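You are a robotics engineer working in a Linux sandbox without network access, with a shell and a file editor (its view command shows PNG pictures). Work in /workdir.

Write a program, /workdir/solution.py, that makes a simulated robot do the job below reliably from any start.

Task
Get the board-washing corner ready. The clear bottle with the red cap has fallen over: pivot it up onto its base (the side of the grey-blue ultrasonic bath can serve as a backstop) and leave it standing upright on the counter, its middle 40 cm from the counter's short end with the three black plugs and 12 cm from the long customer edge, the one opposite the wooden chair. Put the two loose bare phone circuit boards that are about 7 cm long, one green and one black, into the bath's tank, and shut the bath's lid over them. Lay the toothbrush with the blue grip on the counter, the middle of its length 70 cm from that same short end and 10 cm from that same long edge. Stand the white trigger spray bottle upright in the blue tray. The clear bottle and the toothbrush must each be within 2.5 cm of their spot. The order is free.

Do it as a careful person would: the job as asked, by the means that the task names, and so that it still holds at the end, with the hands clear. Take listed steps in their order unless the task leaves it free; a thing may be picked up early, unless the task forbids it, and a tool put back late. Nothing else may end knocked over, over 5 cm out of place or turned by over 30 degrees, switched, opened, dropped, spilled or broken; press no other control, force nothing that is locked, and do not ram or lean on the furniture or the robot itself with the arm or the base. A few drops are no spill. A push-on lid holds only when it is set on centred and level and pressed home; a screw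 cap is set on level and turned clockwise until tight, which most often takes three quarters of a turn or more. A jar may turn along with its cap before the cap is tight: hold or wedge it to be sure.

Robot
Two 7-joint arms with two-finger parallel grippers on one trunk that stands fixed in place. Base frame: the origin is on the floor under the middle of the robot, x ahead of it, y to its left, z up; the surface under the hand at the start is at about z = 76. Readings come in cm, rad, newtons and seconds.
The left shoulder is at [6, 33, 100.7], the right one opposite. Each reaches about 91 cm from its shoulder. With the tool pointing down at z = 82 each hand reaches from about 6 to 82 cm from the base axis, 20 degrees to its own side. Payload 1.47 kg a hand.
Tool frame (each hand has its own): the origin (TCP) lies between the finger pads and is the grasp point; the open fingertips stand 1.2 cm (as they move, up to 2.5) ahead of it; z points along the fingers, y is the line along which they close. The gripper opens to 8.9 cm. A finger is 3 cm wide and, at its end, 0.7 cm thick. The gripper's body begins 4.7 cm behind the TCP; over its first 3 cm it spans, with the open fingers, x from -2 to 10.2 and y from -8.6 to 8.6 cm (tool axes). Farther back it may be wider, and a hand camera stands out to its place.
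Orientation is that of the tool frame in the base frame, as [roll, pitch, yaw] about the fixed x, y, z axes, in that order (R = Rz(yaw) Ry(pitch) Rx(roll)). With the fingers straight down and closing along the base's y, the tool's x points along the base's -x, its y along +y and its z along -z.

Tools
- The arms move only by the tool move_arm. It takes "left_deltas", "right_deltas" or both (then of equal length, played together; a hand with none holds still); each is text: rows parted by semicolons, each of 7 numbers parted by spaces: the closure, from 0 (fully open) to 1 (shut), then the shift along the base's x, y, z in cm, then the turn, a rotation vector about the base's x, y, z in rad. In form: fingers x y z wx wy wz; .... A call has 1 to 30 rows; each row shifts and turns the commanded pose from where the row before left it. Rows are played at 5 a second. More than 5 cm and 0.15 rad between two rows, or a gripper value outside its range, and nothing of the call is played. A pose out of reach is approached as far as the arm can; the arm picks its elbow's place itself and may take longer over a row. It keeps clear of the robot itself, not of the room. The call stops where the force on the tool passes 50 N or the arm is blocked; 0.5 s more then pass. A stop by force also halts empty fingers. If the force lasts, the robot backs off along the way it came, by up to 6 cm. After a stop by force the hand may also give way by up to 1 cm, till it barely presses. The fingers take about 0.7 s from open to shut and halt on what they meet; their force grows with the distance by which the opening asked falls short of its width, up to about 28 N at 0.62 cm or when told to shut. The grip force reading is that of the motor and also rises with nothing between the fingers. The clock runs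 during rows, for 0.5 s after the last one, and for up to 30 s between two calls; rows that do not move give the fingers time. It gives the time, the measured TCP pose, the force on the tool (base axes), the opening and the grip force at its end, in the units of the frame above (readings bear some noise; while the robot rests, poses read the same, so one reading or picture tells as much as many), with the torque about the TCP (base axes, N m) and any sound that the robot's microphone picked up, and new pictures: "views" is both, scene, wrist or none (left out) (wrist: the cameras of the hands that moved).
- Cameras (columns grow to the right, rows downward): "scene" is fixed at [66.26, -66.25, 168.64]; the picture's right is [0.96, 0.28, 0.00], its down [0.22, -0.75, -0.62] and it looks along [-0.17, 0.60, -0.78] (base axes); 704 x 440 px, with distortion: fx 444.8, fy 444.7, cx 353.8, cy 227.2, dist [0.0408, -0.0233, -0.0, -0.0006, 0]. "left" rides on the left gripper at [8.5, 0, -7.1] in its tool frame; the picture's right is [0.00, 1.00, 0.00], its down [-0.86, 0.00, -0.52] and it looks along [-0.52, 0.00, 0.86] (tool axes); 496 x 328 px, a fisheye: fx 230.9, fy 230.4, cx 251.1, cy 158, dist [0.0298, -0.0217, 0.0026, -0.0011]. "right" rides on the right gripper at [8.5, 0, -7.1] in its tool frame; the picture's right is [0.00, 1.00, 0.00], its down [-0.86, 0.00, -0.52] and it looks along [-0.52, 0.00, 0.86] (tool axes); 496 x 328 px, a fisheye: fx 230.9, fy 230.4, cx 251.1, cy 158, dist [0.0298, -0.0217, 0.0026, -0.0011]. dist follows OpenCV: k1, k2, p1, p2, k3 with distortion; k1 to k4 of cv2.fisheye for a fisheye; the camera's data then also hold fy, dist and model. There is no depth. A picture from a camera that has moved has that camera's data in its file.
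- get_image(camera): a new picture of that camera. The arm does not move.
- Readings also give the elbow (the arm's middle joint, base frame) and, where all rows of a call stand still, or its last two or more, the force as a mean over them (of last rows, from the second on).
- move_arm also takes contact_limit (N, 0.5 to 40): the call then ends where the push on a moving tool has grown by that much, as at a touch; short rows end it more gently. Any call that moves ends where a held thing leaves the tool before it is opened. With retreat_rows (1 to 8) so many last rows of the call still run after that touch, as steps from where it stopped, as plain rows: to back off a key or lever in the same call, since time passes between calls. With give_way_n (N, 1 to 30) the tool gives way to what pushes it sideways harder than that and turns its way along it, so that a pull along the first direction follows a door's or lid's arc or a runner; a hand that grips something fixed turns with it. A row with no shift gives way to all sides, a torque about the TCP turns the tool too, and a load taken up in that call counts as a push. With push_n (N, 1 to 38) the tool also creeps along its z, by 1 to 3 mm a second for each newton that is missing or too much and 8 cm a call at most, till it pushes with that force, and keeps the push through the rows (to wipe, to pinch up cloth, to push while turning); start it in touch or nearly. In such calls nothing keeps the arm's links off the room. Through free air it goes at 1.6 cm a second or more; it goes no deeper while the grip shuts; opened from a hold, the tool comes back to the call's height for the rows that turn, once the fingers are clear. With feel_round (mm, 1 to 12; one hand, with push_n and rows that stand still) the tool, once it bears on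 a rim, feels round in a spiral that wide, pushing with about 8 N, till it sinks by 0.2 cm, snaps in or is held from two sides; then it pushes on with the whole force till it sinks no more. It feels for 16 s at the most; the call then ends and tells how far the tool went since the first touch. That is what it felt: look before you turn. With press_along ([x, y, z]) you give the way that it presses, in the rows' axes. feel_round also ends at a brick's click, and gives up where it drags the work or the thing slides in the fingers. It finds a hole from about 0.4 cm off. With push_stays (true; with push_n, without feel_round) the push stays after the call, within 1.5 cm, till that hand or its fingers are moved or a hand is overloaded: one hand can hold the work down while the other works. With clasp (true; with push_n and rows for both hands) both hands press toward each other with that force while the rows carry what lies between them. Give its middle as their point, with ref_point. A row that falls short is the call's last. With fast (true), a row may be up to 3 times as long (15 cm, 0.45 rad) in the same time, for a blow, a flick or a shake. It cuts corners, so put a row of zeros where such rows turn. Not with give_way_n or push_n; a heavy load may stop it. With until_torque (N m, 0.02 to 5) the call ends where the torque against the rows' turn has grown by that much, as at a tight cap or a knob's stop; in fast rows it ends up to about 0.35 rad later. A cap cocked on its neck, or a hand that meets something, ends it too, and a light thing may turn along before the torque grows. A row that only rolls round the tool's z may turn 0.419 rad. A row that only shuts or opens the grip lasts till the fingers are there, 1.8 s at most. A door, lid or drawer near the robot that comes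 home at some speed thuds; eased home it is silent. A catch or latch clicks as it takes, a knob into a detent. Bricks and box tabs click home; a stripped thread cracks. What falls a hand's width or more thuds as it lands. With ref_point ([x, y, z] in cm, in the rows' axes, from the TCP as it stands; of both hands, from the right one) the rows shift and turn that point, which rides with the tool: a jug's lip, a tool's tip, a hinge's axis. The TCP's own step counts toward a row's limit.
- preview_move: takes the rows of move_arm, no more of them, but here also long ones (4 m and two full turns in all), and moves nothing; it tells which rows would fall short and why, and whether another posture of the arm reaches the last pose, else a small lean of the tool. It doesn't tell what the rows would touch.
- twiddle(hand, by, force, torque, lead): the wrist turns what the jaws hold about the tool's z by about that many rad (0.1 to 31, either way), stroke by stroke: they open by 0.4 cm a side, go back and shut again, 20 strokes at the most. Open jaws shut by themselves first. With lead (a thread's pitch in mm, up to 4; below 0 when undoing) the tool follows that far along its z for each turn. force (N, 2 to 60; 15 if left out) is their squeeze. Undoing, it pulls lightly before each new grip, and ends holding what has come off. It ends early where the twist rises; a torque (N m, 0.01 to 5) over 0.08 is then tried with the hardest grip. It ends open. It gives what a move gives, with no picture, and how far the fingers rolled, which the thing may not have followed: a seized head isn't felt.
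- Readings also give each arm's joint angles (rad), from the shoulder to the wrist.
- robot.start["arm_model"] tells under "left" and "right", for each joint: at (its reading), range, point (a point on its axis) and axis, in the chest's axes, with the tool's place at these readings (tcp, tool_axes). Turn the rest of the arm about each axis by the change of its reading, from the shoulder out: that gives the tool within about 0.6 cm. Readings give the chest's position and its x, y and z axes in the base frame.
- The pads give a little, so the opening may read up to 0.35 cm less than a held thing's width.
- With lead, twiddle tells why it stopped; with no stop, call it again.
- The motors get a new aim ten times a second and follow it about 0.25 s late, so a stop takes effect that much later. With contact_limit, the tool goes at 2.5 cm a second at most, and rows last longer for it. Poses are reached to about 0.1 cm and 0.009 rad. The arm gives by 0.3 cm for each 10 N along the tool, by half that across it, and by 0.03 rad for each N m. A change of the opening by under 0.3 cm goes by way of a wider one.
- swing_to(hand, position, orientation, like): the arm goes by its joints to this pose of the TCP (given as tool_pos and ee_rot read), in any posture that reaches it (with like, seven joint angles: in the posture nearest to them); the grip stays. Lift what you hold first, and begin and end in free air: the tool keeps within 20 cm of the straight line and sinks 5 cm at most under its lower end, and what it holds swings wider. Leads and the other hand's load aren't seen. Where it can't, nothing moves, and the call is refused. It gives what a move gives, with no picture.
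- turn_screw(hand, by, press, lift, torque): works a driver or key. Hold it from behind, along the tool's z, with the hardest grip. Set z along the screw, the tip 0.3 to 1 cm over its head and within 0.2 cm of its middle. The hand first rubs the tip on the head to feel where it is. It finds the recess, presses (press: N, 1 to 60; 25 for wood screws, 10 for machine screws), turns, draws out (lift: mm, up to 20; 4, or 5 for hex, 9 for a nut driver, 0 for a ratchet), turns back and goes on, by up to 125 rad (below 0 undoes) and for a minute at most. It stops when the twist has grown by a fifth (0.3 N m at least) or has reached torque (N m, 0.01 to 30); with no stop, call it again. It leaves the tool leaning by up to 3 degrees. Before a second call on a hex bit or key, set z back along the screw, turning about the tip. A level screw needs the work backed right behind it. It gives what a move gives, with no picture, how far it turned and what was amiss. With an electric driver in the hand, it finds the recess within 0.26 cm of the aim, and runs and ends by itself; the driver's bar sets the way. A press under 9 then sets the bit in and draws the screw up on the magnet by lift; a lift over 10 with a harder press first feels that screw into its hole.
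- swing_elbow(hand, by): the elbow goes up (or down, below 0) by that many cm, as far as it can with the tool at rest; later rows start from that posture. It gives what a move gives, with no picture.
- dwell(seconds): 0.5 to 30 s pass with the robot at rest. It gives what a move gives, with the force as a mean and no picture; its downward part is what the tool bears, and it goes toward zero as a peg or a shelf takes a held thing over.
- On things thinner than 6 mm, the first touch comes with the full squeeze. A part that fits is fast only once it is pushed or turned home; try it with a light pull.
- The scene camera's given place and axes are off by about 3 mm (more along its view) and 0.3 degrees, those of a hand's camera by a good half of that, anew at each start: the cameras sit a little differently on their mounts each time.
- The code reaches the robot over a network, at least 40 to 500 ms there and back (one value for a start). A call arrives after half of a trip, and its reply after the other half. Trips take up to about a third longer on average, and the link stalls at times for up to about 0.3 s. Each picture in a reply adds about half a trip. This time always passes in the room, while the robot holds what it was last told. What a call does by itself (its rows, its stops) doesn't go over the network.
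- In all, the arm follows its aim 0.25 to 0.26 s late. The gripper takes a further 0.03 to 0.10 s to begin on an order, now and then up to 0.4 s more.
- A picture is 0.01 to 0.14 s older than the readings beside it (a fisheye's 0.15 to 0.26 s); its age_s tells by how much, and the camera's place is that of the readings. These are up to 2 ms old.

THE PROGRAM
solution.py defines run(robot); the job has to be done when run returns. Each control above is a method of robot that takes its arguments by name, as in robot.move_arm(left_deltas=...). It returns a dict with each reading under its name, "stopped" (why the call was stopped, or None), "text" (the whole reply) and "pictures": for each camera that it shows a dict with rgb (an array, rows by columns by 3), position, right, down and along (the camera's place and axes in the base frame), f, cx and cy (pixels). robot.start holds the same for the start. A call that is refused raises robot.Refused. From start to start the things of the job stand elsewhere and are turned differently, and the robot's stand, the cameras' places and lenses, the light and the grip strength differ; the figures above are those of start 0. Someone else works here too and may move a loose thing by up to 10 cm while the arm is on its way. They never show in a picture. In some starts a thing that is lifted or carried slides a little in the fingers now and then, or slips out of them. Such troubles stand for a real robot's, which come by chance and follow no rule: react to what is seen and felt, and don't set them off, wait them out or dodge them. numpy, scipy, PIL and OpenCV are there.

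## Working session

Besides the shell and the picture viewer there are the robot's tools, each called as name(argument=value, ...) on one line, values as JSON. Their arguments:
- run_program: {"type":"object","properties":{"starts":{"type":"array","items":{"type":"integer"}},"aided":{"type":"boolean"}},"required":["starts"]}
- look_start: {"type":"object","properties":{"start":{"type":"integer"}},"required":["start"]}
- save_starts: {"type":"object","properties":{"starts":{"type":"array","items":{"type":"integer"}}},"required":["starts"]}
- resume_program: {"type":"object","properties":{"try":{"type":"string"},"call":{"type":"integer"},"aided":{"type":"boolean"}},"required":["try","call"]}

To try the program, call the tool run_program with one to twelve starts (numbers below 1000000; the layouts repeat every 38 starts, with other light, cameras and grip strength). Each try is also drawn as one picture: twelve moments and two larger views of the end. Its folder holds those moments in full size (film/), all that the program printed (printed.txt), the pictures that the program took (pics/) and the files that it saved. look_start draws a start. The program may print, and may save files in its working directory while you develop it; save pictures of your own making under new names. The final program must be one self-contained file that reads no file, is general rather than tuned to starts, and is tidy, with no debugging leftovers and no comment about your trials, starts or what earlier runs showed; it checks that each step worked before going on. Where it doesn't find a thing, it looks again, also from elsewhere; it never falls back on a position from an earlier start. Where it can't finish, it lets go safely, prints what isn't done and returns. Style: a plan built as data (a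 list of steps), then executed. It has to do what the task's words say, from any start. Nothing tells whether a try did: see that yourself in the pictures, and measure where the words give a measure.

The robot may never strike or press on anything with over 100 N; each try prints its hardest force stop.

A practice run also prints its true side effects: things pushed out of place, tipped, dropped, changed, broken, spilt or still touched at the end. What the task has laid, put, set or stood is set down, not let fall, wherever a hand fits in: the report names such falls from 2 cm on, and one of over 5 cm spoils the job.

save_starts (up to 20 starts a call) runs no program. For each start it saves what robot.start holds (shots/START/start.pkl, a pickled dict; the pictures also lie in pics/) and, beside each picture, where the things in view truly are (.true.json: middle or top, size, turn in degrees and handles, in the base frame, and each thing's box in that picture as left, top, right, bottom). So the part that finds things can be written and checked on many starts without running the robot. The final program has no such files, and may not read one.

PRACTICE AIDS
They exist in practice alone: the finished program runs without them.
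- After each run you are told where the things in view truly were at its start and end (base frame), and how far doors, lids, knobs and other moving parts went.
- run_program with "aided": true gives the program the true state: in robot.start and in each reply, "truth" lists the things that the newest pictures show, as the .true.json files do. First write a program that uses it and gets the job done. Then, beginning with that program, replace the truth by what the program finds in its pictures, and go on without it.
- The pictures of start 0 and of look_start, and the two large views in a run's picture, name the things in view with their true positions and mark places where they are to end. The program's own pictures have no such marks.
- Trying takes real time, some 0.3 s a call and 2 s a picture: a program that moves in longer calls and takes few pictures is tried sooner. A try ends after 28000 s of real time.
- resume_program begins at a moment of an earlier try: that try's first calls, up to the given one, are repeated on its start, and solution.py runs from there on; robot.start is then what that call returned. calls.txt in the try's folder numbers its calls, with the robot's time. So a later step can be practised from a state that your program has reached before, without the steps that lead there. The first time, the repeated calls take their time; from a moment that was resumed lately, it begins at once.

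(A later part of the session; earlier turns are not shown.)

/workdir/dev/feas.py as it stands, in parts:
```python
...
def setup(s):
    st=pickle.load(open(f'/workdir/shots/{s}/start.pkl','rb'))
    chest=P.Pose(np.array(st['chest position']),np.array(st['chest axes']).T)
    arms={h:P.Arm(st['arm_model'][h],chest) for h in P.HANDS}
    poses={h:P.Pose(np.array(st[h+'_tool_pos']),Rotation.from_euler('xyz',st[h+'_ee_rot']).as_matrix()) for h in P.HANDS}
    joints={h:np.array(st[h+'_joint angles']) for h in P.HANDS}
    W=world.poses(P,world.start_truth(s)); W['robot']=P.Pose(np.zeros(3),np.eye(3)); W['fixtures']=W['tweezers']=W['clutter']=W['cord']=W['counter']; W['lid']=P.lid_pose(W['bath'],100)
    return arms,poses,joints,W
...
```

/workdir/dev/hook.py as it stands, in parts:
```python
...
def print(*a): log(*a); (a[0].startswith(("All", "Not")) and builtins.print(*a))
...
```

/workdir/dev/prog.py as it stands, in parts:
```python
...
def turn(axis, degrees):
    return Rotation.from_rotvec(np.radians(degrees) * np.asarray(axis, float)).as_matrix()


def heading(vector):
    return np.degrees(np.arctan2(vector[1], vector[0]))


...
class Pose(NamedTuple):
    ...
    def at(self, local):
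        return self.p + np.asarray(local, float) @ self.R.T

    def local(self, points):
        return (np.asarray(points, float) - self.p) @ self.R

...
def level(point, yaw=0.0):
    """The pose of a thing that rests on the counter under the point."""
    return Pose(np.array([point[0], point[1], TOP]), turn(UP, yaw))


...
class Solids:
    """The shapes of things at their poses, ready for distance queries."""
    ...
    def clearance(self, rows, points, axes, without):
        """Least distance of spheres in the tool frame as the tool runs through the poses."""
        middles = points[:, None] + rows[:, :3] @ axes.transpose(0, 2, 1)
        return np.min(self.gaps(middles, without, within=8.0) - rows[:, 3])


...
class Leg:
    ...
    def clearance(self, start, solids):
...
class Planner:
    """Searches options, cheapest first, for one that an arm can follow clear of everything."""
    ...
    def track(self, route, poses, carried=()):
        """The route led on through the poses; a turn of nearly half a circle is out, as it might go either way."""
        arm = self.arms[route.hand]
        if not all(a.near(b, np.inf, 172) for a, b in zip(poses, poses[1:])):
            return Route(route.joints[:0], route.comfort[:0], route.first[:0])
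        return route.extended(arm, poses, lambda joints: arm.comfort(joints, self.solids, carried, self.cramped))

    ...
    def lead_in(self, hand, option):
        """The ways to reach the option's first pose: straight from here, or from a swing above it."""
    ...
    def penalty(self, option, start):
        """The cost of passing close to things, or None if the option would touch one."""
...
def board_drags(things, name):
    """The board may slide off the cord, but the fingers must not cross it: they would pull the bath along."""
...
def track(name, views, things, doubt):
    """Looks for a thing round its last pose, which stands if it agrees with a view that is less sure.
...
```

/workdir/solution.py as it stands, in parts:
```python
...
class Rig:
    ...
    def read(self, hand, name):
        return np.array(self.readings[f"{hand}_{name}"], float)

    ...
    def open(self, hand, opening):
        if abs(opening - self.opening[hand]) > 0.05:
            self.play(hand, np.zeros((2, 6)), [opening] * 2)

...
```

View /workdir/v/a.png

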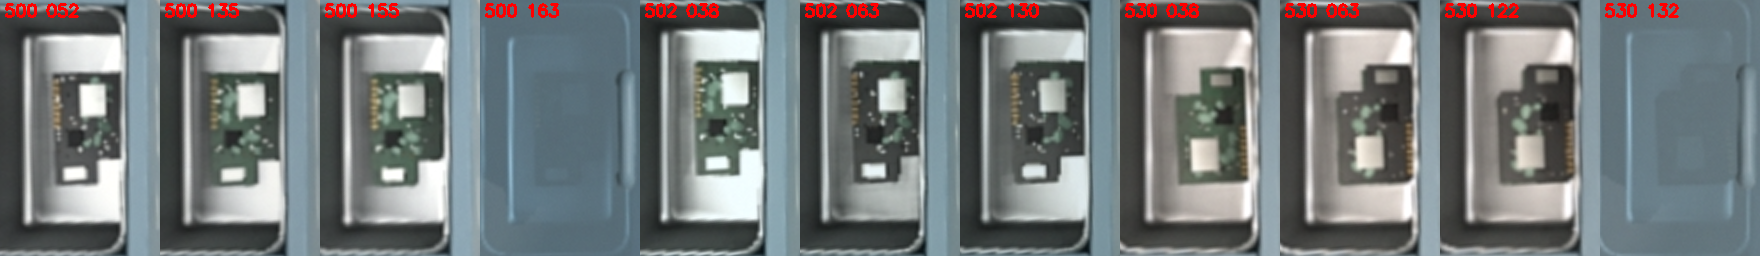

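```bash
cd /workdir; export OMP_NUM_THREADS=1 OPENBLAS_NUM_THREADS=1
cat > /tmp/p498.py <<'E'
import sys; sys.path.insert(0,'/workdir/dev')
from feas import *
import collections
np.set_printoptions(precision=1,suppress=True)
arms,poses,joints,W=setup(4); C=W['counter']; W['bottle']=P.level(C.at(P.BOTTLE_SPOT)); W.pop('green board'); n='black board'
b=P.level((73.4,39.3),141); W[n]=P.Pose(b.p,b.R@P.turn(P.X,180))
S=P.Solids(W); pl=P.Planner(arms,poses,joints,S); pl.cramped=True; a=arms['left']
for o in P.board_drags(W,n):
    if C.local(o.poses[-1].at((0,0,2.4)))[0]>31.5 or not all(map(a.reaches,o.poses)) or pl.penalty(o,o.poses[0]) is None: continue
    r=pl.lead_in('left',o); R=o.poses[-1].R; s='tip %s cam %.0f pitch %.0f: '%(C.local(o.poses[-1].at((0,0,2.4))),P.heading(R[:,0]),np.degrees(np.arcsin(R[2,0])))
    if r is None: print(s,'lead-in blocked'); continue
    if not len(r.joints): print(s,'lead-in ik'); continue
    r=pl.track(r,[o.poses[0],*o.poses])
    if not len(r.joints): print(s,'reach ik'); continue
    cnt=collections.Counter()
    for t in o.then():
        st=o.poses[-1]; bad=[]
        for kk,leg in t.legs.items():
            if leg.clearance(st,S)<.15: bad.append(kk+':'+','.join(m for m in W if leg.clearance(st,P.Solids({m:W[m]}))<.15))
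            st=leg.poses[-1]
        cnt[' '.join(bad[:1]) or 'ik']+=1
    print(s,dict(cnt))
E
python3 /tmp/p498.py
```

```text
tip [ 31.3 -12.1   1.4] cam 0 pitch 48:  {'free:cord': 12}
tip [ 31.3 -11.5   1.1] cam 30 pitch 35:  {'free:cord': 10, 'free:fixtures,cord': 2}
tip [ 31.2 -11.6   1.4] cam 30 pitch 48:  {'free:cord': 12}
tip [ 31.4 -12.1   1.1] cam 180 pitch -35:  {'free:cord': 12}
tip [ 31.3 -11.5   1.1] cam -150 pitch -35:  {'free:cord': 12}
```

```bash
cd /workdir && cmp solution.py dev/solution_050.py && echo same && python -c "import ast;ast.parse(open('solution.py').read());print('parses')" && wc -l solution.py && grep -nE "open\(|pickle|truth|imwrite|np\.save|np\.load|json" solution.py | head
```

```text
same
parses
1909 solution.py
961:    def open(self, hand, opening):
1473:        rig.open(hand, look.opening)
1579:                rig.open(hand, route.legs["look"].opening)
1634:        self.rig.open(hand, grip.opening)
1718:        if name not in self.things or not self.tank_open():
1725:        rig.open(hand, 0)
1732:        rig.open(hand, WIDEST)
1737:        if not self.tank_open():
1826:    def tank_open(self):
```

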